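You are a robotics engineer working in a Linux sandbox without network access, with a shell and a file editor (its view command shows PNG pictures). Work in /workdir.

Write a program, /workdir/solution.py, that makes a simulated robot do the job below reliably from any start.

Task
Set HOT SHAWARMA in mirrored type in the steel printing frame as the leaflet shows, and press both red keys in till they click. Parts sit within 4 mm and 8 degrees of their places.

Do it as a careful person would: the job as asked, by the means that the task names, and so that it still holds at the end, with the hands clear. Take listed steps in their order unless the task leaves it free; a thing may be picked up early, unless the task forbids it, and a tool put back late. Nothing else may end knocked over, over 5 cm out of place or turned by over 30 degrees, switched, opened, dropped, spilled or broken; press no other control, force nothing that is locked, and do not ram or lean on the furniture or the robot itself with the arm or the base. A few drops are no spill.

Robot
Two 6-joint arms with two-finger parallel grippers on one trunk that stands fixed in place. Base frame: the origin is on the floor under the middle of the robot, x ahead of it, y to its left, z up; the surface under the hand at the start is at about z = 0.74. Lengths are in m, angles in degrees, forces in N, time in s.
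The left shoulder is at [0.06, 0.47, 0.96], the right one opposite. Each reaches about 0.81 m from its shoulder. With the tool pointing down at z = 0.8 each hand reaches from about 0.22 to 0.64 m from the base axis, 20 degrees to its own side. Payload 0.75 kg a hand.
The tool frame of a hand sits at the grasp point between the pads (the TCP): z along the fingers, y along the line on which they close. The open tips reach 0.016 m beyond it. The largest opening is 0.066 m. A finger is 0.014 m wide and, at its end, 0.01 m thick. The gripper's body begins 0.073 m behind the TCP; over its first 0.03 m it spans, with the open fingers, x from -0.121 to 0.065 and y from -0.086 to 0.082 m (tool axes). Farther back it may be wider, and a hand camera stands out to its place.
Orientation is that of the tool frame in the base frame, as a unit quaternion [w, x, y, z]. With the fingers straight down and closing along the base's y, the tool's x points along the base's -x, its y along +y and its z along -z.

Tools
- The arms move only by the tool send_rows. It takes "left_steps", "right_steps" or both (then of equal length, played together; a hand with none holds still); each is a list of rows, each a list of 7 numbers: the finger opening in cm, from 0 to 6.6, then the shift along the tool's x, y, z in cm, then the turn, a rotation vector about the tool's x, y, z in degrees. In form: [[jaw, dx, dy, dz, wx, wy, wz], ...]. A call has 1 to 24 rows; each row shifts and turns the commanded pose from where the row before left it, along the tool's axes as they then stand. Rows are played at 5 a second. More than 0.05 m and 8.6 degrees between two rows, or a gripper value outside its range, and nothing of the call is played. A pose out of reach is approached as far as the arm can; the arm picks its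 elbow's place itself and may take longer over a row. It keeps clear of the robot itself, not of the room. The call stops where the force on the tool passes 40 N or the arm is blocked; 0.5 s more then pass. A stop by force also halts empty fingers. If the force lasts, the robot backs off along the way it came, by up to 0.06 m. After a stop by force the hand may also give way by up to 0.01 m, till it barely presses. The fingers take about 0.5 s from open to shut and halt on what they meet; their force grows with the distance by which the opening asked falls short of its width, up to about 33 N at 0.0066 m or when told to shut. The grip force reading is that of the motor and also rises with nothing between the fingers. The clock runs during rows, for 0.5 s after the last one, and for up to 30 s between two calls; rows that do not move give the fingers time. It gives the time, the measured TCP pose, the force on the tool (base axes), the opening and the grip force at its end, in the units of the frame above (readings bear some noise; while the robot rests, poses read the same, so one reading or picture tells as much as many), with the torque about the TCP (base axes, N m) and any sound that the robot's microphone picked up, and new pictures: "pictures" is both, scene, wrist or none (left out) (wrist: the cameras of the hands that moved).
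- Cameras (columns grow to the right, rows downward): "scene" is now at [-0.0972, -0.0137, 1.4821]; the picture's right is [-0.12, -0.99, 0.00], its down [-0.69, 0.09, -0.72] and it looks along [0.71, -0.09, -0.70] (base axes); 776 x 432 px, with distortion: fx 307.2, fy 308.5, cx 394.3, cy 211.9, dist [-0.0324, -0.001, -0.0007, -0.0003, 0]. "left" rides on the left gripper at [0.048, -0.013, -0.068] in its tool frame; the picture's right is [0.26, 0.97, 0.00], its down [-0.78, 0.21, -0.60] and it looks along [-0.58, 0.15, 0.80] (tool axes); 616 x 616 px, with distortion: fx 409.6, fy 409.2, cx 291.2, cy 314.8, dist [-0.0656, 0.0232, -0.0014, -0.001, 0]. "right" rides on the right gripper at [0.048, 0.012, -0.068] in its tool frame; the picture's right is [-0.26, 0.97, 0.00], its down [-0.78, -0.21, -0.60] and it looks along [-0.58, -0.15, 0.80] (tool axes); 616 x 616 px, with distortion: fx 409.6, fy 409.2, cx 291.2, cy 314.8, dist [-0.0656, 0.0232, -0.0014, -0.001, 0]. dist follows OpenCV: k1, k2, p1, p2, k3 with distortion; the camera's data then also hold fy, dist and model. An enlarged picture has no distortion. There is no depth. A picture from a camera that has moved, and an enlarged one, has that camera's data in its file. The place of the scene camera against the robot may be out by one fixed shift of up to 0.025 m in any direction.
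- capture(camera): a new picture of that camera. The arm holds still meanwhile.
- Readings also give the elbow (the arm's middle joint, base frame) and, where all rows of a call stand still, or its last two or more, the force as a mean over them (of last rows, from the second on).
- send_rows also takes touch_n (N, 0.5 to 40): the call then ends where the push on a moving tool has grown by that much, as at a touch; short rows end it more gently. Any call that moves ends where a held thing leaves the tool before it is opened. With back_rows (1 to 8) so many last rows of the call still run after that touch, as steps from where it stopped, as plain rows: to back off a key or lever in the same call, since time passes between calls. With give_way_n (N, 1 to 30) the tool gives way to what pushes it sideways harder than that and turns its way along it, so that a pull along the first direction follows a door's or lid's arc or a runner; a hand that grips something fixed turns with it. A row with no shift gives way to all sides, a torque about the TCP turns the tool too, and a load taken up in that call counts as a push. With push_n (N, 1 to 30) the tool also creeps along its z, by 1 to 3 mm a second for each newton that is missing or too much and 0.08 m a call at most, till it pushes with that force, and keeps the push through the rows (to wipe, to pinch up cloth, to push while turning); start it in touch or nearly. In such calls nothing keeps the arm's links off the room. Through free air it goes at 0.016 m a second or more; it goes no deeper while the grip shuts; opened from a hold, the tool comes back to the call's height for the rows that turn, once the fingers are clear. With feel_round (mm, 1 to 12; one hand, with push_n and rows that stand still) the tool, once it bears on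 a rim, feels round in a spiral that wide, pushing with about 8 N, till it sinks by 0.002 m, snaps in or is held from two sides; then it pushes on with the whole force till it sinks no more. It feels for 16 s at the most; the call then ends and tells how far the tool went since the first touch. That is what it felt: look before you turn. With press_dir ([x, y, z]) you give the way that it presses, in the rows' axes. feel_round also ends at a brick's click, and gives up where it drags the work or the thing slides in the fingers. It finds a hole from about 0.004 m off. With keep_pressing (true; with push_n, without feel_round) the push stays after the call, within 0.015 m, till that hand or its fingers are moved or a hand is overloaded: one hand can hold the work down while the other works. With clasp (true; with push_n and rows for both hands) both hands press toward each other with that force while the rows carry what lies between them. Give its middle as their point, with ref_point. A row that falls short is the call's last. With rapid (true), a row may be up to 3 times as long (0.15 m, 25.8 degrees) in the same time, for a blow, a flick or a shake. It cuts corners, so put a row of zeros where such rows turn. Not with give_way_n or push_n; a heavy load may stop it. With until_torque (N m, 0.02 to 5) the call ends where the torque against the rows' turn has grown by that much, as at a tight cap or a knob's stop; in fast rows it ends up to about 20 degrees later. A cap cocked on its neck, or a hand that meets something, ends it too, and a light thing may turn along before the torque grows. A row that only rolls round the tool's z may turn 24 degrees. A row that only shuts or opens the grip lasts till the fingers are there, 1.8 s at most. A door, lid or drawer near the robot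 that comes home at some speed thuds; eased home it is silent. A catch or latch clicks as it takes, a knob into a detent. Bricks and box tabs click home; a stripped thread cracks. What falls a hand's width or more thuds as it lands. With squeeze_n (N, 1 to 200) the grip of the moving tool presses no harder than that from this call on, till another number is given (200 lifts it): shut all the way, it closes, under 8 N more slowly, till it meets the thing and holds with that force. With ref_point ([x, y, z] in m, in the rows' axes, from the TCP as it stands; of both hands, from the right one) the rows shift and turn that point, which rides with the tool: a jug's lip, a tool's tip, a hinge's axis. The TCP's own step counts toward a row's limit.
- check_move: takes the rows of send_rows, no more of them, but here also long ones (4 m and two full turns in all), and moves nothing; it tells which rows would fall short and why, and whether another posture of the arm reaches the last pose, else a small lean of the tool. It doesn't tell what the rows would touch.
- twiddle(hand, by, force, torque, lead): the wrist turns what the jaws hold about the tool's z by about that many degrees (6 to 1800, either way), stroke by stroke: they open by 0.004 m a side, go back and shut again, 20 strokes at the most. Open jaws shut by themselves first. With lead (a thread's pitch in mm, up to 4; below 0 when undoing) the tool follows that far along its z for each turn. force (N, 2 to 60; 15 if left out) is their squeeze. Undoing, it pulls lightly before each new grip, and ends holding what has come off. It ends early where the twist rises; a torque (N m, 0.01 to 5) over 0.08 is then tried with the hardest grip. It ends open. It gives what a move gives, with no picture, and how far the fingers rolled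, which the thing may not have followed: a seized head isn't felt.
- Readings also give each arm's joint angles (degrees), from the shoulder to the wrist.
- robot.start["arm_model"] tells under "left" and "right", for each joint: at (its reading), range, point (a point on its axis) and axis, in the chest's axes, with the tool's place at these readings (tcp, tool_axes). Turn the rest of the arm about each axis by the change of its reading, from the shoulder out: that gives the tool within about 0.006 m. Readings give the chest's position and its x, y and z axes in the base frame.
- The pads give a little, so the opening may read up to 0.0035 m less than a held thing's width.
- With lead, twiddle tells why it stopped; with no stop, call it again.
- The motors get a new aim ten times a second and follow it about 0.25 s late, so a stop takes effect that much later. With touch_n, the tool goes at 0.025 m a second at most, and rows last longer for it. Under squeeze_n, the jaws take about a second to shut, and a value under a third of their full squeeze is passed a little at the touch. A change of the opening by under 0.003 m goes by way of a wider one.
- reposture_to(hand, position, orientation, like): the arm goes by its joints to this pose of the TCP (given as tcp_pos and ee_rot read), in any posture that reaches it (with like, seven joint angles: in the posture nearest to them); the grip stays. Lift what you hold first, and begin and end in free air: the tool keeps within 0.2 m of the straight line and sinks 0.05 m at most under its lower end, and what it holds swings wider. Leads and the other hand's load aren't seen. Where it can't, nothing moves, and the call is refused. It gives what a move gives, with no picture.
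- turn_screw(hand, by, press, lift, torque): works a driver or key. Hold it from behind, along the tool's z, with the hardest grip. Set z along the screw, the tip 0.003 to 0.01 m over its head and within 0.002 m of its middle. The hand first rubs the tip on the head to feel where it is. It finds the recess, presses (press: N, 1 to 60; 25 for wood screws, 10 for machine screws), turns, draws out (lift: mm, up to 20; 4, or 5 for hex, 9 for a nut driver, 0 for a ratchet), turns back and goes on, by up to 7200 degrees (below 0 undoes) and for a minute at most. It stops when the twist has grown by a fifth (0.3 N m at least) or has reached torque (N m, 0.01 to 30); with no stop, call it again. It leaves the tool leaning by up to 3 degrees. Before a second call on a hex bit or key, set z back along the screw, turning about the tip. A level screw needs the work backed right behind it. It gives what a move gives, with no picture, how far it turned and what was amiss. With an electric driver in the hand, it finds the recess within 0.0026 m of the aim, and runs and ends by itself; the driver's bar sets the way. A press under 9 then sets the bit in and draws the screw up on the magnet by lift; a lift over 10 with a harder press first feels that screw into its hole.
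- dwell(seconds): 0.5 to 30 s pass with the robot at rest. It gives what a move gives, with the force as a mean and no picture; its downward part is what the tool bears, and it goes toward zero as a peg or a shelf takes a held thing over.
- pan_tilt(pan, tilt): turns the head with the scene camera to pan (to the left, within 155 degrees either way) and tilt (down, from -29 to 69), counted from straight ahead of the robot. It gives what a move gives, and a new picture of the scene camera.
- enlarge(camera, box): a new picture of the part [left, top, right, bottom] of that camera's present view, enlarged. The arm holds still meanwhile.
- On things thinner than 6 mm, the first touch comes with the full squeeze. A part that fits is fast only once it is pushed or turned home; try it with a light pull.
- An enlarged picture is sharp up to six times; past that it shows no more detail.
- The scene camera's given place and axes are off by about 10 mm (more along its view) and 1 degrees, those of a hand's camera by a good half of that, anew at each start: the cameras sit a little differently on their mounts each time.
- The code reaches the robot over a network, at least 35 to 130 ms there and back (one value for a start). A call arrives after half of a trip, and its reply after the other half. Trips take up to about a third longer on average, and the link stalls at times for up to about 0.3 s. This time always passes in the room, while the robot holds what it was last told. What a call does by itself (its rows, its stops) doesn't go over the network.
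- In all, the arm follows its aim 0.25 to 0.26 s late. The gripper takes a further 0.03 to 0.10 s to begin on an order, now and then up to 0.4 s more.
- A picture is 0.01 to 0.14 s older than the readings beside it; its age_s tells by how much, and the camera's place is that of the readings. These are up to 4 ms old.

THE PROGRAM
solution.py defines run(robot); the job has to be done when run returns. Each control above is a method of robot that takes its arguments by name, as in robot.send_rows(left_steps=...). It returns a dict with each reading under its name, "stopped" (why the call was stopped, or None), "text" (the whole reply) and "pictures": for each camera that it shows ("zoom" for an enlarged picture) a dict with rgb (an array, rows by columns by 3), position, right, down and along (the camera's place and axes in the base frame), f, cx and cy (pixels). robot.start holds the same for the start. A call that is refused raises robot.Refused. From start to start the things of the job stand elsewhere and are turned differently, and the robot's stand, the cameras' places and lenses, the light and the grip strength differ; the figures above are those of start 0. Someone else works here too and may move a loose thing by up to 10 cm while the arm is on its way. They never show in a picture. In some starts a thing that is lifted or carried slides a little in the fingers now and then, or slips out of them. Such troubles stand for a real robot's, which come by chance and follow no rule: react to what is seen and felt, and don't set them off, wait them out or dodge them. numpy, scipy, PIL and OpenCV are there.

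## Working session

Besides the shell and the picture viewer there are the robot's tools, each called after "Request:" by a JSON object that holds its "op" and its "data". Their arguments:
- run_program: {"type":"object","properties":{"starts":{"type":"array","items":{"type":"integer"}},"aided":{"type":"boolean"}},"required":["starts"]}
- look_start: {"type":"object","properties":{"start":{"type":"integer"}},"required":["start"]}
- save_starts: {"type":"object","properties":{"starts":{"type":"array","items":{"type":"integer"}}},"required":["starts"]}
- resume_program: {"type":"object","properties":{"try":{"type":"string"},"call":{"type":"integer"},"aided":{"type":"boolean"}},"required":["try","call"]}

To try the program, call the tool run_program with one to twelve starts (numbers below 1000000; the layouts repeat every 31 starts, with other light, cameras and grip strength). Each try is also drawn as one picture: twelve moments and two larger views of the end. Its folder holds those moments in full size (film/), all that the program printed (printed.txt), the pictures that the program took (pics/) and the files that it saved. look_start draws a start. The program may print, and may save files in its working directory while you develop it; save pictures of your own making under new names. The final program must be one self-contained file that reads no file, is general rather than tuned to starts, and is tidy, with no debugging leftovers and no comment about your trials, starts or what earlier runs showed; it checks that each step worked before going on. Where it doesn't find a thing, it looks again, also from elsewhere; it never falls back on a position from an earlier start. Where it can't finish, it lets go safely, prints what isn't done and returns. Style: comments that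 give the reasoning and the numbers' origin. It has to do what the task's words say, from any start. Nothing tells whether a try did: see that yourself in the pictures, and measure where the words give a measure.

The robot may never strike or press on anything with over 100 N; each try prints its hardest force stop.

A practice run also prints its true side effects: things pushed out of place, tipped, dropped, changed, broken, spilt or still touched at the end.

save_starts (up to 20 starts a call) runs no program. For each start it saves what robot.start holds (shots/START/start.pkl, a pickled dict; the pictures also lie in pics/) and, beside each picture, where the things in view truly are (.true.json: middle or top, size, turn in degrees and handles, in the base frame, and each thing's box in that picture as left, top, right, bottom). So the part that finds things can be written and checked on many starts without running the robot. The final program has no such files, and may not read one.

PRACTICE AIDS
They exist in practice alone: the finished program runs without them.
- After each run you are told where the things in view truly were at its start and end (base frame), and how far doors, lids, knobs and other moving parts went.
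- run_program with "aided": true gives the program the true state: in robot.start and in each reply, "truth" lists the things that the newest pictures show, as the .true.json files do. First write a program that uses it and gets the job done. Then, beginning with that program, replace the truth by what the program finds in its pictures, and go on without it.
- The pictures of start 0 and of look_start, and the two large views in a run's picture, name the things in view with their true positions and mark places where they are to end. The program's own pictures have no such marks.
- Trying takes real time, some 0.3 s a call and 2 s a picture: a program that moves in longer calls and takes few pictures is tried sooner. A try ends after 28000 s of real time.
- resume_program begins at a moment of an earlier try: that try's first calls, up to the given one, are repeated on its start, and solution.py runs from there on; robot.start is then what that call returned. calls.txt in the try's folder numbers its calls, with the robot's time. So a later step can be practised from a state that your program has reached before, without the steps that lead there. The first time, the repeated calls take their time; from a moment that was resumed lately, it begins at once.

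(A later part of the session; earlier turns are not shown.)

Request:
{"op": "run_program", "data": {"starts": [1,5,6,10,11,13,14,2], "aided": true}}

```text
start 1: the program ran to its end; ended at 1297 s after 699 calls; force stops 0; side effects: none; picture: runs/018_start1/film.png
truly, at the start (base frame, m): steel printing frame middle [0.324, -0.026, 0.749], turned -89.0 degrees; yellow spacing bar middle [0.352, -0.187, 0.746], turned 15.0 degrees; spit picture block middle [0.483, 0.144, 0.752], turned 68.0 degrees; letter h block middle [0.562, -0.23, 0.752], turned 47.0 degrees; letter o block middle [0.592, -0.01, 0.752], turned -59.0 degrees; letter t block middle [0.495, -0.166, 0.752], turned -5.0 degrees; spit picture block middle [0.283, 0.162, 0.752], turned -156.0 degrees; letter s block middle [0.424, 0.112, 0.752], turned -2.0 degrees; letter h block middle [0.538, 0.008, 0.752], turned -47.0 degrees; letter a block middle [0.566, 0.131, 0.752], turned -140.0 degrees; letter w block middle [0.414, -0.042, 0.752], turned 176.0 degrees; letter a block middle [0.57, -0.138, 0.752], turned -145.0 degrees; letter r block middle [0.632, 0.175, 0.752], turned -175.0 degrees; letter m block middle [0.475, 0.022, 0.752], turned -89.0 degrees; letter a block middle [0.373, 0.175, 0.752], turned 71.0 degrees; red locking key middle [0.416, 0.043, 0.75], turned -31.0 degrees
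truly, at the end (base frame, m): steel printing frame middle [0.325, -0.027, 0.749], turned -89.0 degrees; yellow spacing bar middle [0.325, -0.028, 0.752], turned 91.0 degrees; spit picture block middle [0.35, -0.088, 0.758], turned 91.0 degrees; letter h block middle [0.349, -0.052, 0.758], turned 91.0 degrees; letter o block middle [0.348, -0.033, 0.758], turned -89.0 degrees; letter t block middle [0.348, -0.016, 0.758], turned -89.0 degrees; spit picture block middle [0.347, 0.019, 0.758], turned -89.0 degrees; letter s block middle [0.303, -0.109, 0.758], turned -89.0 degrees; letter h block middle [0.303, -0.092, 0.758], turned -89.0 degrees; letter a block middle [0.301, 0.035, 0.758], turned -89.0 degrees; letter w block middle [0.302, -0.049, 0.758], turned -89.0 degrees; letter a block middle [0.302, -0.026, 0.758], turned -89.0 degrees; letter r block middle [0.301, -0.007, 0.758], turned -89.0 degrees; letter m block middle [0.301, 0.013, 0.758], turned -89.0 degrees; letter a block middle [0.303, -0.073, 0.758], turned -89.0 degrees; red locking key middle [0.347, 0.055, 0.756], turned -87.0 degrees
DONE []

start 5: the program ran to its end; ended at 1673 s after 921 calls; force stops 2, the hardest at 44 N; side effects: none; picture: runs/018_start5/film.png
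truly, at the start (base frame, m): steel printing frame middle [0.324, 0.061, 0.749], turned -90.0 degrees; yellow spacing bar middle [0.343, -0.103, 0.746], turned -4.0 degrees; spit picture block middle [0.578, -0.004, 0.752], turned -146.0 degrees; letter h block middle [0.584, 0.228, 0.752], turned 129.0 degrees; letter o block middle [0.52, 0.207, 0.752], turned 56.0 degrees; letter t block middle [0.417, 0.067, 0.752], turned -61.0 degrees; spit picture block middle [0.299, 0.228, 0.752], turned -80.0 degrees; letter s block middle [0.385, -0.19, 0.752], turned 106.0 degrees; letter h block middle [0.243, -0.176, 0.752], turned 99.0 degrees; letter a block middle [0.565, 0.065, 0.752], turned 101.0 degrees; letter w block middle [0.325, -0.186, 0.752], turned 69.0 degrees; letter a block middle [0.476, -0.135, 0.752], turned -9.0 degrees; letter r block middle [0.524, -0.184, 0.752], turned 179.0 degrees; letter m block middle [0.451, 0.128, 0.752], turned -167.0 degrees; letter a block middle [0.456, 0.311, 0.752], turned -174.0 degrees; red locking key middle [0.472, 0.079, 0.75], turned -98.0 degrees
truly, at the end (base frame, m): steel printing frame middle [0.326, 0.059, 0.749], turned -91.0 degrees; yellow spacing bar middle [0.325, 0.059, 0.752], turned -91.0 degrees; spit picture block middle [0.35, 0.105, 0.758], turned -91.0 degrees; letter h block middle [0.349, 0.034, 0.758], turned 89.0 degrees; letter o block middle [0.349, 0.053, 0.758], turned -91.0 degrees; letter t block middle [0.349, 0.07, 0.758], turned -91.0 degrees; spit picture block middle [0.349, -0.003, 0.758], turned 89.0 degrees; letter s block middle [0.301, -0.022, 0.758], turned 89.0 degrees; letter h block middle [0.302, -0.005, 0.758], turned 89.0 degrees; letter a block middle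 [0.303, 0.124, 0.758], turned -91.0 degrees; letter w block middle [0.302, 0.037, 0.758], turned -91.0 degrees; letter a block middle [0.302, 0.014, 0.758], turned -91.0 degrees; letter r block middle [0.303, 0.082, 0.758], turned -91.0 degrees; letter m block middle [0.303, 0.102, 0.758], turned -91.0 degrees; letter a block middle [0.302, 0.062, 0.756], turned -86.0 degrees; red locking key middle [0.35, 0.141, 0.756], turned 90.0 degrees
DONE []

start 6: the program ran to its end; ended at 1709 s after 1016 calls; force stops 0; side effects: chase key is still touched; picture: runs/018_start6/film.png
truly, at the start (base frame, m): steel printing frame middle [0.29, -0.069, 0.749], turned -90.0 degrees; yellow spacing bar middle [0.392, -0.127, 0.746], turned 85.0 degrees; spit picture block middle [0.392, 0.13, 0.752], turned -103.0 degrees; letter h block middle [0.607, -0.076, 0.752], turned -8.0 degrees; letter o block middle [0.453, 0.029, 0.752], turned 10.0 degrees; letter t block middle [0.479, -0.247, 0.752], turned 97.0 degrees; spit picture block middle [0.574, 0.278, 0.752], turned 50.0 degrees; letter s block middle [0.312, 0.151, 0.752], turned -165.0 degrees; letter h block middle [0.296, 0.206, 0.752], turned -148.0 degrees; letter a block middle [0.454, 0.081, 0.752], turned -75.0 degrees; letter w block middle [0.606, -0.134, 0.752], turned 78.0 degrees; letter a block middle [0.418, -0.273, 0.752], turned -109.0 degrees; letter r block middle [0.575, -0.26, 0.752], turned 3.0 degrees; letter m block middle [0.606, 0.183, 0.752], turned -141.0 degrees; letter a block middle [0.253, 0.123, 0.752], turned 128.0 degrees; red locking key middle [0.399, 0.068, 0.75], turned -159.0 degrees
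truly, at the end (base frame, m): steel printing frame middle [0.291, -0.072, 0.749], turned -90.0 degrees; yellow spacing bar middle [0.291, -0.072, 0.752], turned 90.0 degrees; spit picture block middle [0.315, -0.133, 0.758], turned 90.0 degrees; letter h block middle [0.268, -0.136, 0.758], turned -90.0 degrees; letter o block middle [0.314, -0.078, 0.758], turned -90.0 degrees; letter t block middle [0.315, -0.061, 0.758], turned -90.0 degrees; spit picture block middle [0.314, -0.024, 0.758], turned -89.0 degrees; letter s block middle [0.268, -0.153, 0.758], turned -90.0 degrees; letter h block middle [0.314, -0.096, 0.758], turned 90.0 degrees; letter a block middle [0.267, -0.07, 0.758], turned -90.0 degrees; letter w block middle [0.268, -0.093, 0.758], turned -90.0 degrees; letter a block middle [0.268, -0.117, 0.758], turned -90.0 degrees; letter r block middle [0.268, -0.051, 0.758], turned -90.0 degrees; letter m block middle [0.267, -0.031, 0.758], turned -90.0 degrees; letter a block middle [0.268, -0.009, 0.758], turned -90.0 degrees; red locking key middle [0.287, 0.518, 1.001], turned 0.0 degrees
FAILED ['key', 'key']

start 10: the program ran to its end; ended at 896 s after 514 calls; force stops 0; side effects: type spit is still touched; picture: runs/018_start10/film.png
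truly, at the start (base frame, m): steel printing frame middle [0.345, 0.011, 0.749], turned -99.0 degrees; yellow spacing bar middle [0.448, -0.173, 0.746], turned -178.0 degrees; spit picture block middle [0.48, 0.072, 0.752], turned 130.0 degrees; letter h block middle [0.383, -0.225, 0.752], turned 76.0 degrees; letter o block middle [0.542, 0.222, 0.752], turned -75.0 degrees; letter t block middle [0.544, -0.114, 0.752], turned -157.0 degrees; spit picture block middle [0.463, 0.231, 0.752], turned -17.0 degrees; letter s block middle [0.639, 0.112, 0.752], turned -33.0 degrees; letter h block middle [0.534, 0.157, 0.752], turned 127.0 degrees; letter a block middle [0.383, 0.181, 0.752], turned -74.0 degrees; letter w block middle [0.668, -0.153, 0.752], turned -113.0 degrees; letter a block middle [0.571, -0.22, 0.752], turned 54.0 degrees; letter r block middle [0.468, 0.143, 0.752], turned 144.0 degrees; letter m block middle [0.63, -0.057, 0.752], turned -33.0 degrees; letter a block middle [0.592, 0.113, 0.752], turned 93.0 degrees; red locking key middle [0.645, 0.229, 0.75], turned -162.0 degrees
truly, at the end (base frame, m): steel printing frame middle [0.345, 0.01, 0.749], turned -99.0 degrees; yellow spacing bar middle [0.339, -0.043, 0.76], turned -101.0 degrees; spit picture block middle [0.48, 0.072, 0.752], turned 130.0 degrees; letter h block middle [0.383, -0.225, 0.752], turned 76.0 degrees; letter o block middle [0.542, 0.222, 0.752], turned -75.0 degrees; letter t block middle [0.544, -0.114, 0.752], turned -157.0 degrees; spit picture block middle [0.305, 0.518, 1.001], turned 0.0 degrees; letter s block middle [0.639, 0.112, 0.752], turned -33.0 degrees; letter h block middle [0.534, 0.157, 0.752], turned 127.0 degrees; letter a block middle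 [0.383, 0.181, 0.752], turned -74.0 degrees; letter w block middle [0.668, -0.153, 0.752], turned -113.0 degrees; letter a block middle [0.571, -0.22, 0.752], turned 54.0 degrees; letter r block middle [0.468, 0.143, 0.752], turned 144.0 degrees; letter m block middle [0.63, -0.057, 0.752], turned -33.0 degrees; letter a block middle [0.592, 0.113, 0.752], turned 93.0 degrees; red locking key middle [0.645, 0.229, 0.75], turned -162.0 degrees
FAILED ['spit', 'H', 'O', 'T', 'spit', 'S', 'H', 'A', 'W', 'A', 'R', 'M', 'A', 'key', 'key']

start 11: the program ran to its end; ended at 833 s after 367 calls; force stops 0; side effects: type h on the floor; picture: runs/018_start11/film.png
truly, at the start (base frame, m): steel printing frame middle [0.285, -0.039, 0.749], turned -89.0 degrees; yellow spacing bar middle [0.32, -0.253, 0.746], turned 2.0 degrees; spit picture block middle [0.446, -0.181, 0.752], turned 178.0 degrees; letter h block middle [0.522, -0.034, 0.752], turned -140.0 degrees; letter o block middle [0.612, 0.204, 0.752], turned -74.0 degrees; letter t block middle [0.463, -0.269, 0.752], turned 24.0 degrees; spit picture block middle [0.32, 0.177, 0.752], turned -116.0 degrees; letter s block middle [0.441, -0.054, 0.752], turned 9.0 degrees; letter h block middle [0.605, -0.04, 0.752], turned 76.0 degrees; letter a block middle [0.468, 0.0, 0.752], turned -166.0 degrees; letter w block middle [0.379, -0.083, 0.752], turned 158.0 degrees; letter a block middle [0.52, -0.235, 0.752], turned -133.0 degrees; letter r block middle [0.308, -0.183, 0.752], turned 147.0 degrees; letter m block middle [0.405, 0.203, 0.752], turned -167.0 degrees; letter a block middle [0.377, 0.076, 0.752], turned -38.0 degrees; red locking key middle [0.412, -0.011, 0.75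], turned 110.0 degrees
truly, at the end (base frame, m): steel printing frame middle [0.285, -0.039, 0.749], turned -89.0 degrees; yellow spacing bar middle [0.285, -0.039, 0.752], turned 91.0 degrees; spit picture block middle [0.309, -0.1, 0.758], turned 91.0 degrees; letter h block middle [0.309, -0.063, 0.758], turned -89.0 degrees; letter o block middle [0.308, -0.045, 0.758], turned -89.0 degrees; letter t block middle [0.308, -0.028, 0.758], turned -89.0 degrees; spit picture block middle [0.308, 0.007, 0.758], turned -89.0 degrees; letter s block middle [0.262, -0.12, 0.758], turned 90.0 degrees; letter a block middle [0.468, 0.0, 0.752], turned -166.0 degrees; letter w block middle [0.379, -0.083, 0.752], turned 158.0 degrees; letter a block middle [0.52, -0.235, 0.752], turned -133.0 degrees; letter r block middle [0.308, -0.183, 0.752], turned 147.0 degrees; letter m block middle [0.405, 0.203, 0.752], turned -167.0 degrees; letter a block middle [0.377, 0.076, 0.752], turned -38.0 degrees; red locking key middle [0.412, -0.011, 0.75], turned 110.0 degrees; red locking key middle [0.532, 0.027, 0.75], turned 21.0 degrees
FAILED ['H', 'A', 'W', 'A', 'R', 'M', 'A', 'key', 'key']

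start 13: the program ran to its end; ended at 1087 s after 575 calls; force stops 1, the hardest at 40 N; side effects: none; picture: runs/018_start13/film.png
truly, at the start (base frame, m): steel printing frame middle [0.271, -0.135, 0.749], turned -93.0 degrees; yellow spacing bar middle [0.376, -0.279, 0.746], turned -5.0 degrees; spit picture block middle [0.382, 0.065, 0.752], turned 27.0 degrees; letter h block middle [0.415, -0.203, 0.752], turned -94.0 degrees; letter o block middle [0.468, -0.066, 0.752], turned -92.0 degrees; letter t block middle [0.582, -0.37, 0.752], turned 116.0 degrees; spit picture block middle [0.582, 0.134, 0.752], turned 120.0 degrees; letter s block middle [0.52, -0.354, 0.752], turned 141.0 degrees; letter h block middle [0.408, 0.011, 0.752], turned 79.0 degrees; letter a block middle [0.486, -0.018, 0.752], turned 143.0 degrees; letter w block middle [0.579, 0.023, 0.752], turned -175.0 degrees; letter a block middle [0.467, -0.385, 0.752], turned -135.0 degrees; letter r block middle [0.517, -0.166, 0.752], turned -92.0 degrees; letter m block middle [0.538, -0.238, 0.752], turned 178.0 degrees; letter a block middle [0.276, 0.09, 0.752], turned -94.0 degrees; red locking key middle [0.614, -0.048, 0.75], turned -2.0 degrees
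truly, at the end (base frame, m): steel printing frame middle [0.271, -0.135, 0.749], turned -94.0 degrees; yellow spacing bar middle [0.272, -0.135, 0.752], turned 86.0 degrees; spit picture block middle [0.291, -0.198, 0.758], turned 86.0 degrees; letter h block middle [0.293, -0.161, 0.758], turned -93.0 degrees; letter o block middle [0.294, -0.142, 0.758], turned 87.0 degrees; letter t block middle [0.296, -0.125, 0.758], turned -93.0 degrees; spit picture block middle [0.298, -0.09, 0.758], turned -93.0 degrees; letter s block middle [0.243, -0.214, 0.758], turned 86.0 degrees; letter h block middle [0.244, -0.197, 0.758], turned 86.0 degrees; letter a block middle [0.253, -0.07, 0.758], turned -94.0 degrees; letter w block middle [0.247, -0.155, 0.758], turned -94.0 degrees; letter a block middle [0.246, -0.178, 0.758], turned -94.0 degrees; letter r block middle [0.25, -0.113, 0.758], turned -94.0 degrees; letter m block middle [0.251, -0.093, 0.758], turned -94.0 degrees; letter a block middle [0.249, -0.132, 0.758], turned -94.0 degrees; red locking key middle [0.253, -0.052, 0.756], turned 86.0 degrees
DONE []

start 14: the program ran to its end; ended at 670 s after 264 calls; force stops 0; side effects: type spit is still touched; picture: runs/018_start14/film.png
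truly, at the start (base frame, m): steel printing frame middle [0.304, 0.017, 0.749], turned -92.0 degrees; yellow spacing bar middle [0.316, -0.159, 0.746], turned -3.0 degrees; spit picture block middle [0.499, 0.047, 0.752], turned 98.0 degrees; letter h block middle [0.411, -0.111, 0.752], turned -2.0 degrees; letter o block middle [0.484, -0.111, 0.752], turned -99.0 degrees; letter t block middle [0.362, 0.159, 0.752], turned 52.0 degrees; spit picture block middle [0.456, 0.129, 0.752], turned -9.0 degrees; letter s block middle [0.491, -0.058, 0.752], turned 105.0 degrees; letter h block middle [0.602, -0.099, 0.752], turned -143.0 degrees; letter a block middle [0.599, 0.282, 0.752], turned -133.0 degrees; letter w block middle [0.617, -0.193, 0.752], turned 52.0 degrees; letter a block middle [0.419, -0.006, 0.752], turned -100.0 degrees; letter r block middle [0.528, 0.261, 0.752], turned -56.0 degrees; letter m block middle [0.247, 0.274, 0.752], turned -84.0 degrees; letter a block middle [0.616, 0.024, 0.752], turned 73.0 degrees; red locking key middle [0.5, 0.217, 0.75], turned -76.0 degrees
truly, at the end (base frame, m): steel printing frame middle [0.304, 0.017, 0.749], turned -92.0 degrees; yellow spacing bar middle [0.305, 0.018, 0.752], turned -92.0 degrees; spit picture block middle [0.499, 0.047, 0.752], turned 98.0 degrees; letter h block middle [0.411, -0.111, 0.752], turned -2.0 degrees; letter o block middle [0.484, -0.111, 0.752], turned -99.0 degrees; letter t block middle [0.362, 0.159, 0.752], turned 52.0 degrees; spit picture block middle [0.302, 0.519, 1.001], turned 179.0 degrees; letter s block middle [0.491, -0.058, 0.752], turned 105.0 degrees; letter h block middle [0.602, -0.099, 0.752], turned -143.0 degrees; letter a block middle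 [0.599, 0.282, 0.752], turned -133.0 degrees; letter w block middle [0.617, -0.193, 0.752], turned 52.0 degrees; letter a block middle [0.419, -0.006, 0.752], turned -100.0 degrees; letter r block middle [0.528, 0.261, 0.752], turned -56.0 degrees; letter m block middle [0.247, 0.274, 0.752], turned -84.0 degrees; letter a block middle [0.616, 0.024, 0.752], turned 73.0 degrees; red locking key middle [0.5, 0.217, 0.75], turned -76.0 degrees
FAILED ['spit', 'H', 'O', 'T', 'spit', 'S', 'H', 'A', 'W', 'A', 'R', 'M', 'A', 'key', 'key']

start 2: the program ran to its end; ended at 1100 s after 603 calls; force stops 1, the hardest at 40 N; side effects: none; picture: runs/018_start2/film.png
truly, at the start (base frame, m): steel printing frame middle [0.306, -0.186, 0.749], turned -84.0 degrees; yellow spacing bar middle [0.4, -0.358, 0.746], turned -156.0 degrees; spit picture block middle [0.42, -0.208, 0.752], turned -122.0 degrees; letter h block middle [0.43, -0.137, 0.752], turned 39.0 degrees; letter o block middle [0.409, -0.033, 0.752], turned -94.0 degrees; letter t block middle [0.553, -0.011, 0.752], turned -87.0 degrees; spit picture block middle [0.593, -0.109, 0.752], turned -69.0 degrees; letter s block middle [0.443, -0.283, 0.752], turned -105.0 degrees; letter h block middle [0.261, 0.081, 0.752], turned 163.0 degrees; letter a block middle [0.527, -0.124, 0.752], turned -21.0 degrees; letter w block middle [0.521, -0.066, 0.752], turned 99.0 degrees; letter a block middle [0.581, -0.177, 0.752], turned -83.0 degrees; letter r block middle [0.563, 0.108, 0.752], turned -30.0 degrees; letter m block middle [0.375, 0.021, 0.752], turned -12.0 degrees; letter a block middle [0.512, 0.033, 0.752], turned 60.0 degrees; red locking key middle [0.455, 0.092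, 0.75], turned -175.0 degrees
truly, at the end (base frame, m): steel printing frame middle [0.306, -0.186, 0.749], turned -84.0 degrees; yellow spacing bar middle [0.306, -0.186, 0.752], turned 97.0 degrees; spit picture block middle [0.337, -0.244, 0.758], turned 96.0 degrees; letter h block middle [0.332, -0.208, 0.758], turned -84.0 degrees; letter o block middle [0.33, -0.189, 0.758], turned 96.0 degrees; letter t block middle [0.328, -0.172, 0.758], turned -84.0 degrees; spit picture block middle [0.324, -0.137, 0.758], turned -83.0 degrees; letter s block middle [0.292, -0.269, 0.758], turned 96.0 degrees; letter h block middle [0.29, -0.252, 0.758], turned -84.0 degrees; letter a block middle [0.288, -0.233, 0.758], turned -83.0 degrees; letter w block middle [0.286, -0.21, 0.758], turned -83.0 degrees; letter a block middle [0.283, -0.187, 0.758], turned -83.0 degrees; letter r block middle [0.28, -0.168, 0.758], turned -83.0 degrees; letter m block middle [0.278, -0.146, 0.758], turned -83.0 degrees; letter a block middle [0.276, -0.124, 0.758], turned -83.0 degrees; red locking key middle [0.274, -0.107, 0.756], turned -83.0 degrees
DONE []
```

```bash
cd /workdir; ls; ls runs | tail -20; wc -l src/* dev/dbg.py dev/x8.py; cat dev/mk.sh; cat dev/x8.py; cat dev/dbg.py
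```

```text
dev
lay.py
pics
runs
shots
solution.py
src
start0
011_start0
011_start12
011_start5
012_start0
013_start0
014_start0
015_start0
016_start0
017_start0
017_start1
017_start12
017_start5
018_start1
018_start10
018_start11
018_start13
018_start14
018_start2
018_start5
018_start6
   81 src/a_geom.py
  180 src/b_model.py
  186 src/c_view.py
  178 src/d_search.py
  238 src/e_arm.py
  100 src/f_calibrate.py
   96 src/g_space.py
  201 src/h_plan.py
  355 src/i_job.py
   82 dev/dbg.py
    6 dev/x8.py
 1703 total
#!/bin/bash
# builds solution.py from src, plus an optional experiment file and saved state
cd /workdir; cat src/*.py > solution.py
if [ -n "$1" ]; then cat dev/dbg.py >> solution.py
 if [ -n "$2" ]; then echo "BLOB='$(base64 -w0 $2)'" >> solution.py; fi
 cat $1 >> solution.py; fi
python3 -c "import ast;ast.parse(open('solution.py').read())"
def run(robot):
    robot=calls(robot);t=time.time()
    job=Job(robot);job.prepare();save(job,'cal')
    ok=job.work();builtins.print('DONE' if ok else 'FAILED',[p.name for p in job.places if p.part is None or p.name=='key' and not p.locked]);save(job,'end')
    log('amiss',[p.name for p in job.inspect()]);print('time',time.time()-t)
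    judge(robot)


import pickle,time,re
np.set_printoptions(suppress=True,linewidth=200,precision=1)
U=np.r_[[MM]*3,[DEG]*3]
PICS=[0]
def _draw(im,view,name,T,col):
    E=(model(name) if isinstance(name,str) else name)(inv(T)[:3,3]);Q=apply(T,E[:,:3]);u=view.project(Q[Q[:,2]>.015]);u=u[view.inside(u)]
    for x in u: im[int(round(x[1])),int(round(x[0]))]=col
import builtins,io
def print(*a,**k):
    k.pop('flush',0)
    with open('log.txt','a') as f: builtins.print(*a,**k,file=f)
def log(tag,*a):
    out=[]
    if a and isinstance(a[0],View):
        v=a[0]
        if not hasattr(v,'n'): PICS[0]+=1;v.n=PICS[0];v.im=v.rgb.copy()
        out.append('#%d'%v.n)
        if len(a)>=5:
            name,T,fit,T0=a[1:5];_draw(v.im,v,name,inv(v.T)@T,(0,255,255));name=name if isinstance(name,str) else name.__closure__[1].cell_contents if hasattr(name,'__closure__') else 'f';pickle.dump((tag,name,T,T0,fit.share,v.T,v.given,np.packbits(v.hidden),v.n),open('fits.pkl','ab'))
            out+=[name,'%.2f/%d'%(fit.share,fit.count),twist_of(inv(T0)@T)/U];a=a[5:]
        else: a=a[1:]
        cv2.imwrite('v%03d.jpg'%v.n,v.im[...,::-1],[1,92])
    for x in a:
        if isinstance(x,dict):
            m=[l for l in x['text'].split('\n') if re.search('sound|heard|click|thud|short',l,re.I)]
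            if m: out.append(m)
        elif x is not None: out.append('%.1f'%x if isinstance(x,float) else x)
    if tag or out: print(tag,*out,flush=True)
def calls(robot):
    class W:
        n=0
        def __getattr__(s,k):
            x=getattr(robot,k)
            if k in('start','Refused'): return x
            def f(**kw):
                W.n+=1;return x(**kw)
            return f
    return W()
def save(job,name):
    r=job.robot
    for o in (job,job.head,*job.arms): o.robot=None
    w=job.head.whole;job.head.whole=None;P=job.space.points;job.space.points=None
    def enc(o): return o
    d=dict(arms=[(a.errors,a.seat,a.lead,a.q,a.opening,a.width,a.chain.__dict__) for a in job.arms],head=job.head.errors,things=[(t.name,t.T) for t in job.things],frame=job.frame.T,solid=np.packbits(job.space.solid),tall=np.packbits(job.space.tall),parts=[p.part for p in job.places],busy=job.busy and job.busy.side,whole=dict(rgb=w.rgb[:,:,:]*0+100,f=w.f[0],fy=w.f[1],cx=w.centre[0],cy=w.centre[1],dist=w.dist,right=w.given[:3,0],down=w.given[:3,1],along=w.given[:3,2],position=w.given[:3,3]))
    import zlib
    open(name+'.st','wb').write(zlib.compress(pickle.dumps(d)))
    job.head.whole=w;job.space.points=P
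    for o in (job,job.head,*job.arms): o.robot=r
    print('saved',name,'call',type(r).n)
def restore(robot,blob):
    import zlib,base64
    d=pickle.loads(zlib.decompress(base64.b64decode(blob)))
    job=Job.__new__(Job);job.robot=robot;job.arms=[]
    for side,(e,seat,lead,q,o,w,ch) in zip(('right','left'),d['arms']):
        a=Arm.__new__(Arm);a.robot,a.side,a.errors,a.seat,a.lead,a.q,a.opening,a.width=robot,side,e,seat,lead,q,o,w
        a.clicks=0;a.chain=Chain.__new__(Chain);a.chain.__dict__.update(dict(lengths=np.array([.3062,.3]),lowest=8.78*DEG));a.chain.__dict__.update(ch);job.arms.append(a)
    job.head=Head.__new__(Head);job.head.robot=robot;job.head.errors=d['head'];job.head.whole=View(d['whole'])
    job.places=leaflet()
    for p,x in zip(job.places,d['parts']): p.part=x
    job.things=[Thing(*t) for t in d['things']];job.frame=Thing('frame',d['frame']);job.space=Space()
    for k in('solid','tall'):
        x=getattr(job.space,k);x[:]=np.unpackbits(d[k])[:x.size].reshape(x.shape)
    job.held=None;job.busy=next((a for a in job.arms if a.side==d['busy']),None)
    return job

def tname(n):
    if n.startswith('letter'): return n.split()[1].upper()
    return {'steel printing frame':'frame','yellow spacing bar':'bar','spit picture block':'spit','red locking key':'key'}.get(n)
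def judge(robot):
    r=robot.capture(camera='scene');t=r.get('truth')
    if not t: return
    t=t['things'] if isinstance(t,dict) else t
    P=[(tname(x['name']),shift(*x['centre'])@spin(z=x['yaw']*DEG)) for x in t]
    F=next(T for n,T in P if n=='frame')@shift(z=-.009);out=[]
    for p in leaflet():
        c=[inv(p.T)@inv(F)@T for n,T in P if n==p.name]
        if not c: out.append(p.name+' unseen');continue
        T=min(c,key=lambda T:np.linalg.norm(T[:2,3]));d=T[:3,3]/MM-(0,0,{'bar':6,'key':10}.get(p.name,12));a=wrap(yaw_of(T),np.pi if p.name in SAME_BOTH_WAYS else 2*np.pi)/DEG
        if abs(d).max()>2 or abs(a)>3: out.append('%s %s %.0f'%(p.name,d.round(1),a))
    print('JUDGE',out)
```

```bash
cd /workdir; cat src/a_geom* src/b_model* src/c_view*
```

```text
import functools
import itertools
import re

import cv2
import numpy as np
from scipy.ndimage import map_coordinates
from scipy.spatial.transform import Rotation

MM = 0.001
DEG = np.pi / 180
UP = np.array([0.0, 0.0, 1.0])


# ----------------------------------------------------------------------------
# Rigid motions. A pose is a 4x4 matrix; a twist is (shift, rotation vector).
# ----------------------------------------------------------------------------

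def pose(rotation=None, position=(0, 0, 0)):
    T = np.eye(4)
    if rotation is not None:
        T[:3, :3] = rotation
    T[:3, 3] = position
    return T


def inv(T):
    return pose(T[:3, :3].T, -T[:3, :3].T @ T[:3, 3])


def apply(T, points):
    return np.asarray(points) @ T[:3, :3].T + T[:3, 3]


def turn(vector):
    return cv2.Rodrigues(np.array(vector, float))[0]


def turn_of(rotation):
    return Rotation.from_matrix(rotation).as_rotvec()


def from_twist(twist):
    return pose(turn(twist[3:]), twist[:3])


def twist_of(T):
    return np.r_[T[:3, 3], turn_of(T[:3, :3])]


def shift(x=0.0, y=0.0, z=0.0):
    return pose(None, (x, y, z))


def spin(x=0.0, y=0.0, z=0.0):
    return pose(turn((x, y, z)))


def yaw_of(T):
    return np.arctan2(T[1, 0], T[0, 0])


def wrap(angle, period=2 * np.pi):
    return (angle + period / 2) % period - period / 2


def adjoint(T):
    """Carries a twist from T's own axes into those that T is given in."""
    R = T[:3, :3]
    return np.block([[R, np.cross(T[:3, 3], R, axisb=0, axisc=0)], [np.zeros((3, 3)), R]])


def spread(shifts, turns):
    """Covariance of a twist from its standard deviations in mm and degrees."""
    return np.diag(np.r_[np.ones(3) * shifts * MM, np.ones(3) * turns * DEG] ** 2)


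def box_corners(low, high, count=2):
    """A box's corners, or a lattice of so many points each way."""
    return np.array(list(itertools.product(*np.linspace(low, high, count).T)))


# ----------------------------------------------------------------------------
# The parts, as measured in enlarged pictures. Each has its origin in the middle
# of its underside, x along the line of type and y towards the letter's head.
# ----------------------------------------------------------------------------

TABLE = 0.74
DEPTH = 30 * MM          # every block and key, across the line
SHOULDER = 21 * MM       # height of the wooden body
FACE = 23 * MM           # height of the raised letter
FRAME_HALF = np.array([103.2, 53.2]) * MM
BED_HALF = np.array([89.2, 39.2]) * MM
RIM = 18 * MM
BED = 6 * MM
NOTCH_HALF = np.array([97.2, 8.6]) * MM
LINE_Y = 23.6 * MM       # half the bar, 0.6 mm of play, half a block
MARK_X, MARK_HALF = -96.3 * MM, np.array([4.0, 11.0]) * MM   # red marks at the key end


def both_sides(half):
    return half + [(-x, y) for x, y in half[::-1]]


def both_ends(half):
    return half + [(-x, -y) for x, y in half]


def spit_outline():
    """A 53 mm rod with seven slices of meat, 5 mm apart, that grow towards +x."""
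    top = [(-26.3, 0.8)]
    for i in range(7):
        x, y = -13.75 + 5 * i, 4 + 4 * i / 3
        top += [(x - 1.65, 0.8), (x - 1.65, y), (x + 1.65, y), (x + 1.65, 0.8)]
    top.append((26.3, 0.8))
    return top + [(x, -y) for x, y in top[::-1]]


# Width in mm, then the outline of the mirrored letter and those of its holes.
# N and E are spare type: they are known only so as not to be taken for others.
TYPE = {
    "H": (18, both_sides([(4.4, 1.7), (4.4, 13), (7.8, 13), (7.8, -13), (4.4, -13), (4.4, -1.7)])),
    "O": (19, both_sides([(4.5, 13), (8.3, 9.2), (8.3, -9.2), (4.5, -13)]),
          both_sides([(3.1, 9.6), (4.9, 7.8), (4.9, -7.8), (3.1, -9.6)])),
    "T": (15, both_sides([(6.3, 13), (6.3, 9.6), (1.7, 9.6), (1.7, -13)])),
    "S": (16, both_ends([(-6.8, 5.5), (-6.8, 9.1), (-2.9, 13), (2.9, 13), (6.8, 9.1), (6.8, 2.1),
                         (3, -1.7), (-1.5, -1.7), (-3.4, -3.6), (-3.4, -7.7), (-1.5, -9.6),
                         (1.5, -9.6), (3.4, -7.7), (3.4, -5.5)])),
    "A": (20, both_sides([(2.9, 13), (8.5, -13), (5.1, -13), (3.7, -6.8)]),
          [(0, 8.6), (2.9, -3.5), (-2.9, -3.5)]),
    "W": (27, both_sides([(1.8, 8.3), (5.1, -5.8), (8.4, 13), (12, 13), (7.4, -13), (3, -13), (0.1, -0.2)])),
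    "R": (17, [(7.3, 13), (7.3, -13), (3.9, -13), (3.9, -1.8), (1, -1.8), (-3.5, -13), (-7.3, -13),
               (-3.1, -1.8), (-7.3, 2.1), (-7.3, 9.2), (-3.5, 13)],
          [(3.9, 9.6), (3.9, 1.6), (-2.1, 1.6), (-3.9, 3.4), (-3.9, 7.8), (-2.1, 9.6)]),
    "M": (24, both_sides([(0.1, -2.2), (6.2, 13), (10.8, 13), (10.8, -13), (7.4, -13), (7.4, 5.8), (1.6, -7.4)])),
    "N": (21, both_ends([(-9.3, 13), (-5.9, 13), (-5.9, -6.2), (5.6, 13), (9.3, 13)])),
    "E": (14, [(-5.8, 13), (5.8, 13), (5.8, 9.6), (-2.4, 9.6), (-2.4, 1.7), (4, 1.7), (4, -1.7),
               (-2.4, -1.7), (-2.4, -9.6), (5.8, -9.6), (5.8, -13), (-5.8, -13)]),
    "spit": (55, spit_outline()),
}
SIZE = {name: np.array([spec[0] * MM, DEPTH, SHOULDER]) for name, spec in TYPE.items()}
SIZE.update(key=np.array([14, 30, 20]) * MM, bar=np.array([193, 16, 12]) * MM,
            frame=np.r_[2 * FRAME_HALF, RIM])
SAME_BOTH_WAYS = {"H", "O", "S", "N", "key", "bar"}


def corners(name, margin=0.0):
    w, d, h = SIZE[name]
    top = FACE if name in TYPE else h
    return box_corners((-w / 2 - margin, -d / 2 - margin, 0), (w / 2 + margin, d / 2 + margin, top + margin))


class Edges:
    """Sample points on the edges that a part shows to a camera. Across each, in the
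    direction `out`, one colour channel of the picture is expected to fall."""

    def __init__(self, gap):
        self.gap, self.rows = gap, []

    def add(self, a, b, out, channel):
        a, b = np.array(a, float), np.array(b, float)
        length = np.linalg.norm(b - a)
        count = int(round(length / self.gap))
        for t in (np.arange(count) + 1) / (count + 1):
            self.rows.append(np.r_[a + t * (b - a), (b - a) / length, out, CHANNELS.index(channel)])

    def add_box(self, size, eye, outline, crease=None, bevel=0.0):
        """A box's outline against the background, and the creases round its top.
        Rounded edges show inside the sharp ones, by `bevel` on the slant."""
        half, middle = size / 2 - bevel / 2, size[2] / 2 * UP
        axes = np.eye(3)
        for i, j in ((0, 1), (0, 2), (1, 2)):
            for si, sj in itertools.product((-1, 1), repeat=2):
                ni, nj, along = si * axes[i], sj * axes[j], axes[3 - i - j] * half
                centre = middle + (ni + nj) * half
                seen_i, seen_j = (eye - centre) @ ni > 0, (eye - centre) @ nj > 0
                if seen_i != seen_j:
                    self.add(centre - along, centre + along, nj if seen_i else ni, outline)
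                elif seen_i and seen_j and nj[2] > 0 and crease:
                    self.add(centre - along, centre + along, ni, crease)

    def array(self):
        return np.array(self.rows).reshape(-1, 10)


def part_edges(name, eye, face=False):
    """Edges of a part seen from `eye` (in the part's axes). Of a block in its line only the `face` shows."""
    edges = Edges(4 * MM if name == "bar" else 1.6 * MM)
    if name not in TYPE:
        edges.add_box(SIZE[name], eye, "red" if name == "key" else "yellow", bevel=(0.6 if name == "key" else 0.2) * MM)
    elif not face:
        edges.add_box(SIZE[name], eye, "wood", "bright")
    for k, outline in enumerate(TYPE[name][1:] if name in TYPE and eye[2] > FACE else ()):
        points = np.array(outline, float) * MM
        clockwise = cv2.contourArea(np.float32(outline), True) < 0
        for a, b in zip(points, np.roll(points, -1, axis=0)):
            into_ink = np.array([b[1] - a[1], a[0] - b[0], 0]) * (1 if clockwise == (k == 0) else -1)
            into_ink /= np.linalg.norm(into_ink)
            # The letter's flanks are dark too, so a flank that faces the eye ends at its foot.
            z = SHOULDER if (eye[:2] - a) @ into_ink[:2] < 0 else FACE
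            edges.add((*a, z), (*b, z), into_ink, "ink")
    return edges.array()


def model(name, face=False):
    return lambda eye: part_edges(name, eye, face)


def frame_edges(eye):
    edges = Edges(3.5 * MM)
    bevel = 0.3 * MM    # the rounded edges show this far inside the sharp ones
    edges.add_box(SIZE["frame"] - bevel * np.array([2, 2, 0]), eye, "steel")
    (a, b), (an, bn) = BED_HALF + bevel, NOTCH_HALF + bevel
    for s in (-1, 1):
        # An inner wall is dark, and makes an edge where enough of it is in view.
        if b - s * eye[1] > 0.12 * eye[2]:
            edges.add((-a, s * b, RIM), (a, s * b, RIM), (0, -s, 0), "bright")
        if a - s * eye[0] > 0.12 * eye[2]:
            for t in (-1, 1):
                edges.add((s * a, t * bn, RIM), (s * a, t * b, RIM), (-s, 0, 0), "bright")
    edges.gap = 2 * MM
    ring = np.array([(1, 1), (1, -1), (-1, -1), (-1, 1), (1, 1)])
    for y in (-LINE_Y, LINE_Y):
        for p, q in zip(ring, ring[1:]):
            edges.add((*(p * MARK_HALF + (MARK_X, y)), RIM), (*(q * MARK_HALF + (MARK_X, y)), RIM),
                      (*(p + q) / 2, 0), "red")
    return edges.array()


def forme_edges(parts, eye):
    """Edges of the frame with these parts (name, pose) in it: what they leave in sight of it, and their faces."""
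    edges, faces = frame_edges(eye), []
    for name, T in parts:
        points, near = apply(inv(T), edges[:, :3]), apply(inv(T), eye)
        entries = (corners(name, 1 * MM)[[0, -1], None] - points) / (near - points + 1e-9)
        edges = edges[np.maximum(entries.min(0).max(1), 0) > entries.max(0).min(1)]
        if name in TYPE and near[2] - FACE > 0.7 * np.hypot(*near[:2]):    # seen flatly, a letter is all flanks
            face = part_edges(name, near, face=True)[::4]
            faces.append(np.c_[apply(T, face[:, :3]), face[:, 3:6] @ T[:3, :3].T, face[:, 6:9] @ T[:3, :3].T, face[:, 9]])
    return np.vstack([edges, *faces])


# A finger tapers to an edge 10 mm wide and 1.4 mm thick, 16 mm beyond the TCP
# and a little towards the camera's side.
TIP = np.array([3.9, 0, 16]) * MM


def finger_outline(side, opening, back):
    """A finger's outline as the hand's camera sees it, to `back` behind the tip (tool's axes)."""
    tip = TIP + np.array([(5, 1.2, 0), (5, -0.25, 0), (-5, -0.25, 0)]) * MM
    points = np.vstack([tip[0] + back * np.array([0.24, 0.32, -1]), tip, tip[2] + back * np.array([-0.3, 0.073, -1])])
    return (points + (0, opening / 2, 0)) * (1, side, 1)


def finger_edges(opening):
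    edges = Edges(1.2 * MM)
    for side in (-1, 1):
        a, b, c, d, e = finger_outline(side, opening, 20 * MM)
        for p, q, inward in ((a, b, (-1, -side, -0.5)), (c, d, (0, side, -1)), (d, e, (1, side, 0))):
            edges.add(p, q, inward, "bright")
    return edges.array()

# ----------------------------------------------------------------------------
# Pictures
# ----------------------------------------------------------------------------

# Logarithms of colour ratios change little with shade. Beside each channel is
# the least fall per pixel that counts as an edge, some three times the grain.
CHANNELS = ["wood", "ink", "red", "yellow", "steel", "bright"]
MIX = np.array([[1, -0.5, -0.5], [1.5, 0, -1], [1, -1, 0], [0.5, 0.5, -1], [0.5, -1, 0.5], [0.33, 0.33, 0.33]])
LEAST_FALL = np.array([0.035, 0.04, 0.06, 0.04, 0.012, 0.04])


class View:
    """One picture, its lens, and where its camera stood (`T`, in the world)."""

    def __init__(self, picture):
        self.rgb = picture["rgb"]
        self.size = np.array(self.rgb.shape[1::-1])
        self.f = np.array([picture["f"], picture.get("fy", picture["f"])])
        self.centre = np.array([picture["cx"], picture["cy"]])
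        self.dist = np.array(picture.get("dist", np.zeros(5)))
        axes = np.array([picture["right"], picture["down"], picture["along"]]).T
        self.T = self.given = pose(Rotation.from_matrix(axes).as_matrix(), picture["position"])
        self.hidden = np.zeros(self.rgb.shape[:2], np.uint8)
        # The offset of 12 grey levels keeps the grain of dark places from blowing up.
        self.smooth = cv2.GaussianBlur(np.float32(self.rgb), (0, 0), 0.7) + 12
        r, g, b = cv2.split(np.log(self.smooth))
        # The table is the greenest large thing in view, and serves as the white balance.
        green = (g - r - np.abs(g - b - 0.2) / 2)[::4, ::4]
        low, high = np.percentile(green, (75, 95))
        r, g, b = (c - np.median(c[::4, ::4][(green >= low) & (green <= high)]) for c in (r, g, b))
        # Against it, (red/green, green/blue) is about (0.2, -0.15) for grey things,
        # (0.45, 0.2) for wood, (1.1, 0) for red and (0.3, 0.5 or more) for yellow.
        rg, gb = r - g, g - b
        self.table = (rg - 0.4 * gb < 0.14) & (rg < 0.16) & (np.abs(gb) < 0.2) & (rg > -0.2)
        self.red = (rg > 0.65) & (gb < 0.3) & (gb > -0.35)
        self.yellow = (gb > 0.3 + 0.9 * np.maximum(rg - 0.25, 0)) & (rg < 0.55) & (rg > 0.05)
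        self.wood = (rg + gb > 0.35) & ~self.red & ~self.yellow
        self.white = (np.abs(rg - 0.2) < 0.15) & (np.abs(gb + 0.1) < 0.2) & (g > 0.35)
        self.light = np.exp(r) + np.exp(g) / 2

    def project(self, points):
        """Pixels of points given in the camera's axes."""
        p = points[..., :2] / np.maximum(points[..., 2:], 1e-3)
        x, y = p[..., 0], p[..., 1]
        r2 = np.minimum(x * x + y * y, 2.5)    # the lens formula folds back far outside the picture
        k1, k2, p1, p2 = self.dist[:4]
        k = 1 + k1 * r2 + k2 * r2 * r2
        return self.centre + self.f * np.stack([x * k + 2 * p1 * x * y + p2 * (r2 + 2 * x * x),
                                                y * k + 2 * p2 * x * y + p1 * (r2 + 2 * y * y)], -1)

    def pixels(self, points):
        return self.project(apply(inv(self.T), points))

    def inside(self, pixels, border=3):
        return np.all((pixels >= border) & (pixels <= self.size - 1 - border), -1)

    def cover(self, mask, points, border=3):
        """Paints the convex body with these corners (camera's axes) into the mask."""
        hull = cv2.convexHull(np.int32(np.clip(self.project(points), -5000, 5000)))
        cv2.fillConvexPoly(mask, hull, 1)
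        if border:
            cv2.polylines(mask, [hull], True, 1, 2 * border)
        return mask

    def plan(self, image, grid, z, outside=0.0):
        """The image as it would look from straight above, for things at height z."""
        pixels = np.float32(self.pixels(grid.points(z)))
        return cv2.remap(np.float32(image), pixels[..., 0], pixels[..., 1], cv2.INTER_LINEAR,
                         borderValue=(outside,) * 3)


class Grid:
    """A patch of the table in cells; columns run along x and rows along y."""

    def __init__(self, low, high, cell):
        self.low, self.cell = np.array(low[:2], float), cell
        self.xs, self.ys = (np.arange(low[i], high[i], cell) for i in (0, 1))

    def points(self, z):
        x, y = np.meshgrid(self.xs, self.ys)
        return np.stack([x, y, np.full_like(x, z)], -1)

    def cells(self, points):
        return (np.asarray(points)[..., :2] - self.low) / self.cell


def seek_edges(view, T, edges, reach, hidden):
    """Looks up to `reach` pixels to either side of each edge sample for the steepest fall.
    Gives the points in view, the normals, the pixels found and whether each is a true edge."""
    at = view.project(apply(T, edges[:, :3]))
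    ok = view.inside(at) & (apply(T, edges[:, :3])[:, 2] > 0.015)
    ok[ok] = hidden[np.int32(at[ok, 1]), np.int32(at[ok, 0])] == 0
    edges, at = edges[ok], at[ok]
    along, out = (view.project(apply(T, edges[:, :3] + 1e-4 * edges[:, k:k + 3])) - at for k in (3, 6))
    normal = along[:, ::-1] * (-1, 1) / (np.linalg.norm(along, axis=1, keepdims=True) + 1e-12)
    normal *= np.where((normal * out).sum(1) < 0, -1, 1)[:, None]
    steps = np.arange(-reach - 1, reach + 1.01, 0.5)
    line = at[:, None] + normal[:, None] * steps[:, None]
    channel = np.int32(edges[:, 9])
    colours = np.stack([map_coordinates(view.smooth[..., c], (line[..., 1], line[..., 0]), order=1, mode="nearest")
                        for c in range(3)], -1)
    profile = (np.log(colours) * MIX[channel][:, None]).sum(-1)
    fall = profile[:, :-2] - profile[:, 2:]
    cell = np.int32(np.clip(line[:, 1:-1], 0, view.size - 1))
    fall[hidden[cell[..., 1], cell[..., 0]] > 0] = 0
    # Of two like edges the nearer is the likelier one.
    rows = np.arange(len(at))
    best = (fall * (1 - 0.5 * (steps[1:-1] / (reach + 1)) ** 2)).argmax(1)
    sharp = fall[rows, best] > LEAST_FALL[channel]
    # Logarithms shift an edge towards its dark side, so its place is taken from the plain
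    # colours: the middle of their change within 1.5 pixels.
    near = np.clip(best[:, None] + np.arange(-3, 4), 0, fall.shape[1] - 1)
    change = (colours[:, :-2] - colours[:, 2:])[rows[:, None], near]
    change = (change * change[:, 3:4]).sum(-1)
    change = np.maximum(change - 0.5 * change.max(1, keepdims=True), 0) + 1e-9
    offset = (steps[near + 1] * change).sum(1) / change.sum(1)
    return edges[:, :3], normal, at + normal * offset[:, None], sharp


class Fit:
    """A model laid over a picture. T is its pose in the camera's axes; `free` is the pose that
    the picture alone favours, and `weight` the inverse covariance of a twist of that;
    `share` of the `count` edge samples in view lie on an edge."""

    def __init__(self, view, edges_from, T, prior, reach, hidden=None, flaw=0.15 * MM):
        hidden = view.hidden if hidden is None else hidden
        first, stiffness = T, np.linalg.inv(prior)
        reaches = [reach * 0.6 ** k for k in range(12) if reach * 0.6 ** k > 3]
        for reach in reaches[:1] + reaches + [3, 3]:
            edges = edges_from(inv(T)[:3, 3])
            points, normal, found, sharp = seek_edges(view, T, edges, reach, hidden)
            self.count = len(points)
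            if sharp.sum() < 8:
                self.weight, pull, self.share = np.zeros((6, 6)), np.zeros(6), 0.0
                break
            for _ in range(3):
                seen = apply(T, points)
                at = view.project(seen)
                miss = ((found - at) * normal).sum(1)
                slope = np.stack([((view.project(apply(T, points + 1e-5 * axis)) - at) * normal).sum(1)
                                  for axis in np.eye(3)], 1) / 1e-5
                J = np.c_[slope, np.cross(points, slope)]
                noise = np.hypot(0.4, flaw * view.f[0] / seen[:, 2])
                scale = np.maximum(noise, reach / 4)
                # Neighbouring samples err alike, so together they count as some 40 at the most.
                w = sharp / (1 + (miss / scale) ** 2) ** 2 / scale ** 2 * min(1.0, 40 / sharp.sum())
                self.weight = J.T @ (J * w[:, None])
                step = np.linalg.solve(self.weight + stiffness, J.T @ (w * miss) - stiffness @ twist_of(inv(first) @ T))
                T = T @ from_twist(step)
                pull = J.T @ (w * miss) - self.weight @ step
            self.share = np.mean(sharp & (np.abs(miss) < 1.8 * noise))
        self.T = T
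        self.free = T @ from_twist(np.linalg.solve(self.weight + np.linalg.inv(spread(30, 30)), pull))
        # However many edges agree, model and lens leave a doubt, most of all in the distance.
        ray = np.r_[inv(T)[:3, 3], 0, 0, 0]
        floor = spread(0.1, 0.12) + np.outer(ray, ray) * 0.005 ** 2
        self.weight = self.weight @ np.linalg.inv(np.eye(6) + floor @ self.weight)

    def good(self, share=0.5):
        return self.share >= share and self.share * self.count >= 20


def fit_part(view, name, T, prior, reach):
    return Fit(view, model(name), T, prior, reach)


def fit_near(view, edges_from, starts, doubt, enough=0.8):
    """Fits a model that is expected at the first of these poses, or else at one of the others, give or
    take `doubt`. The pose found includes what is left of the camera's error at this posture,
    which is just what the next short move has to allow for."""
    best = None
    for T in starts:
        seen = inv(view.T) @ T
        carry = adjoint(inv(seen))
        reach = np.clip(1.2 * np.sqrt(doubt[0, 0]) * view.f[0] / max(seen[2, 3], 0.1), 4, 16)
        fit = Fit(view, edges_from, seen, doubt + carry @ spread(1, 0.3) @ carry.T, reach)
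        if best is None or fit.good(best.share):
            best = fit
        if best.good(enough):
            break
    return view.T @ best.T, best


def around(T, step):
    return [T @ shift(x * step, y * step) for x, y in itertools.product((0, 1, -1), repeat=2)]
```

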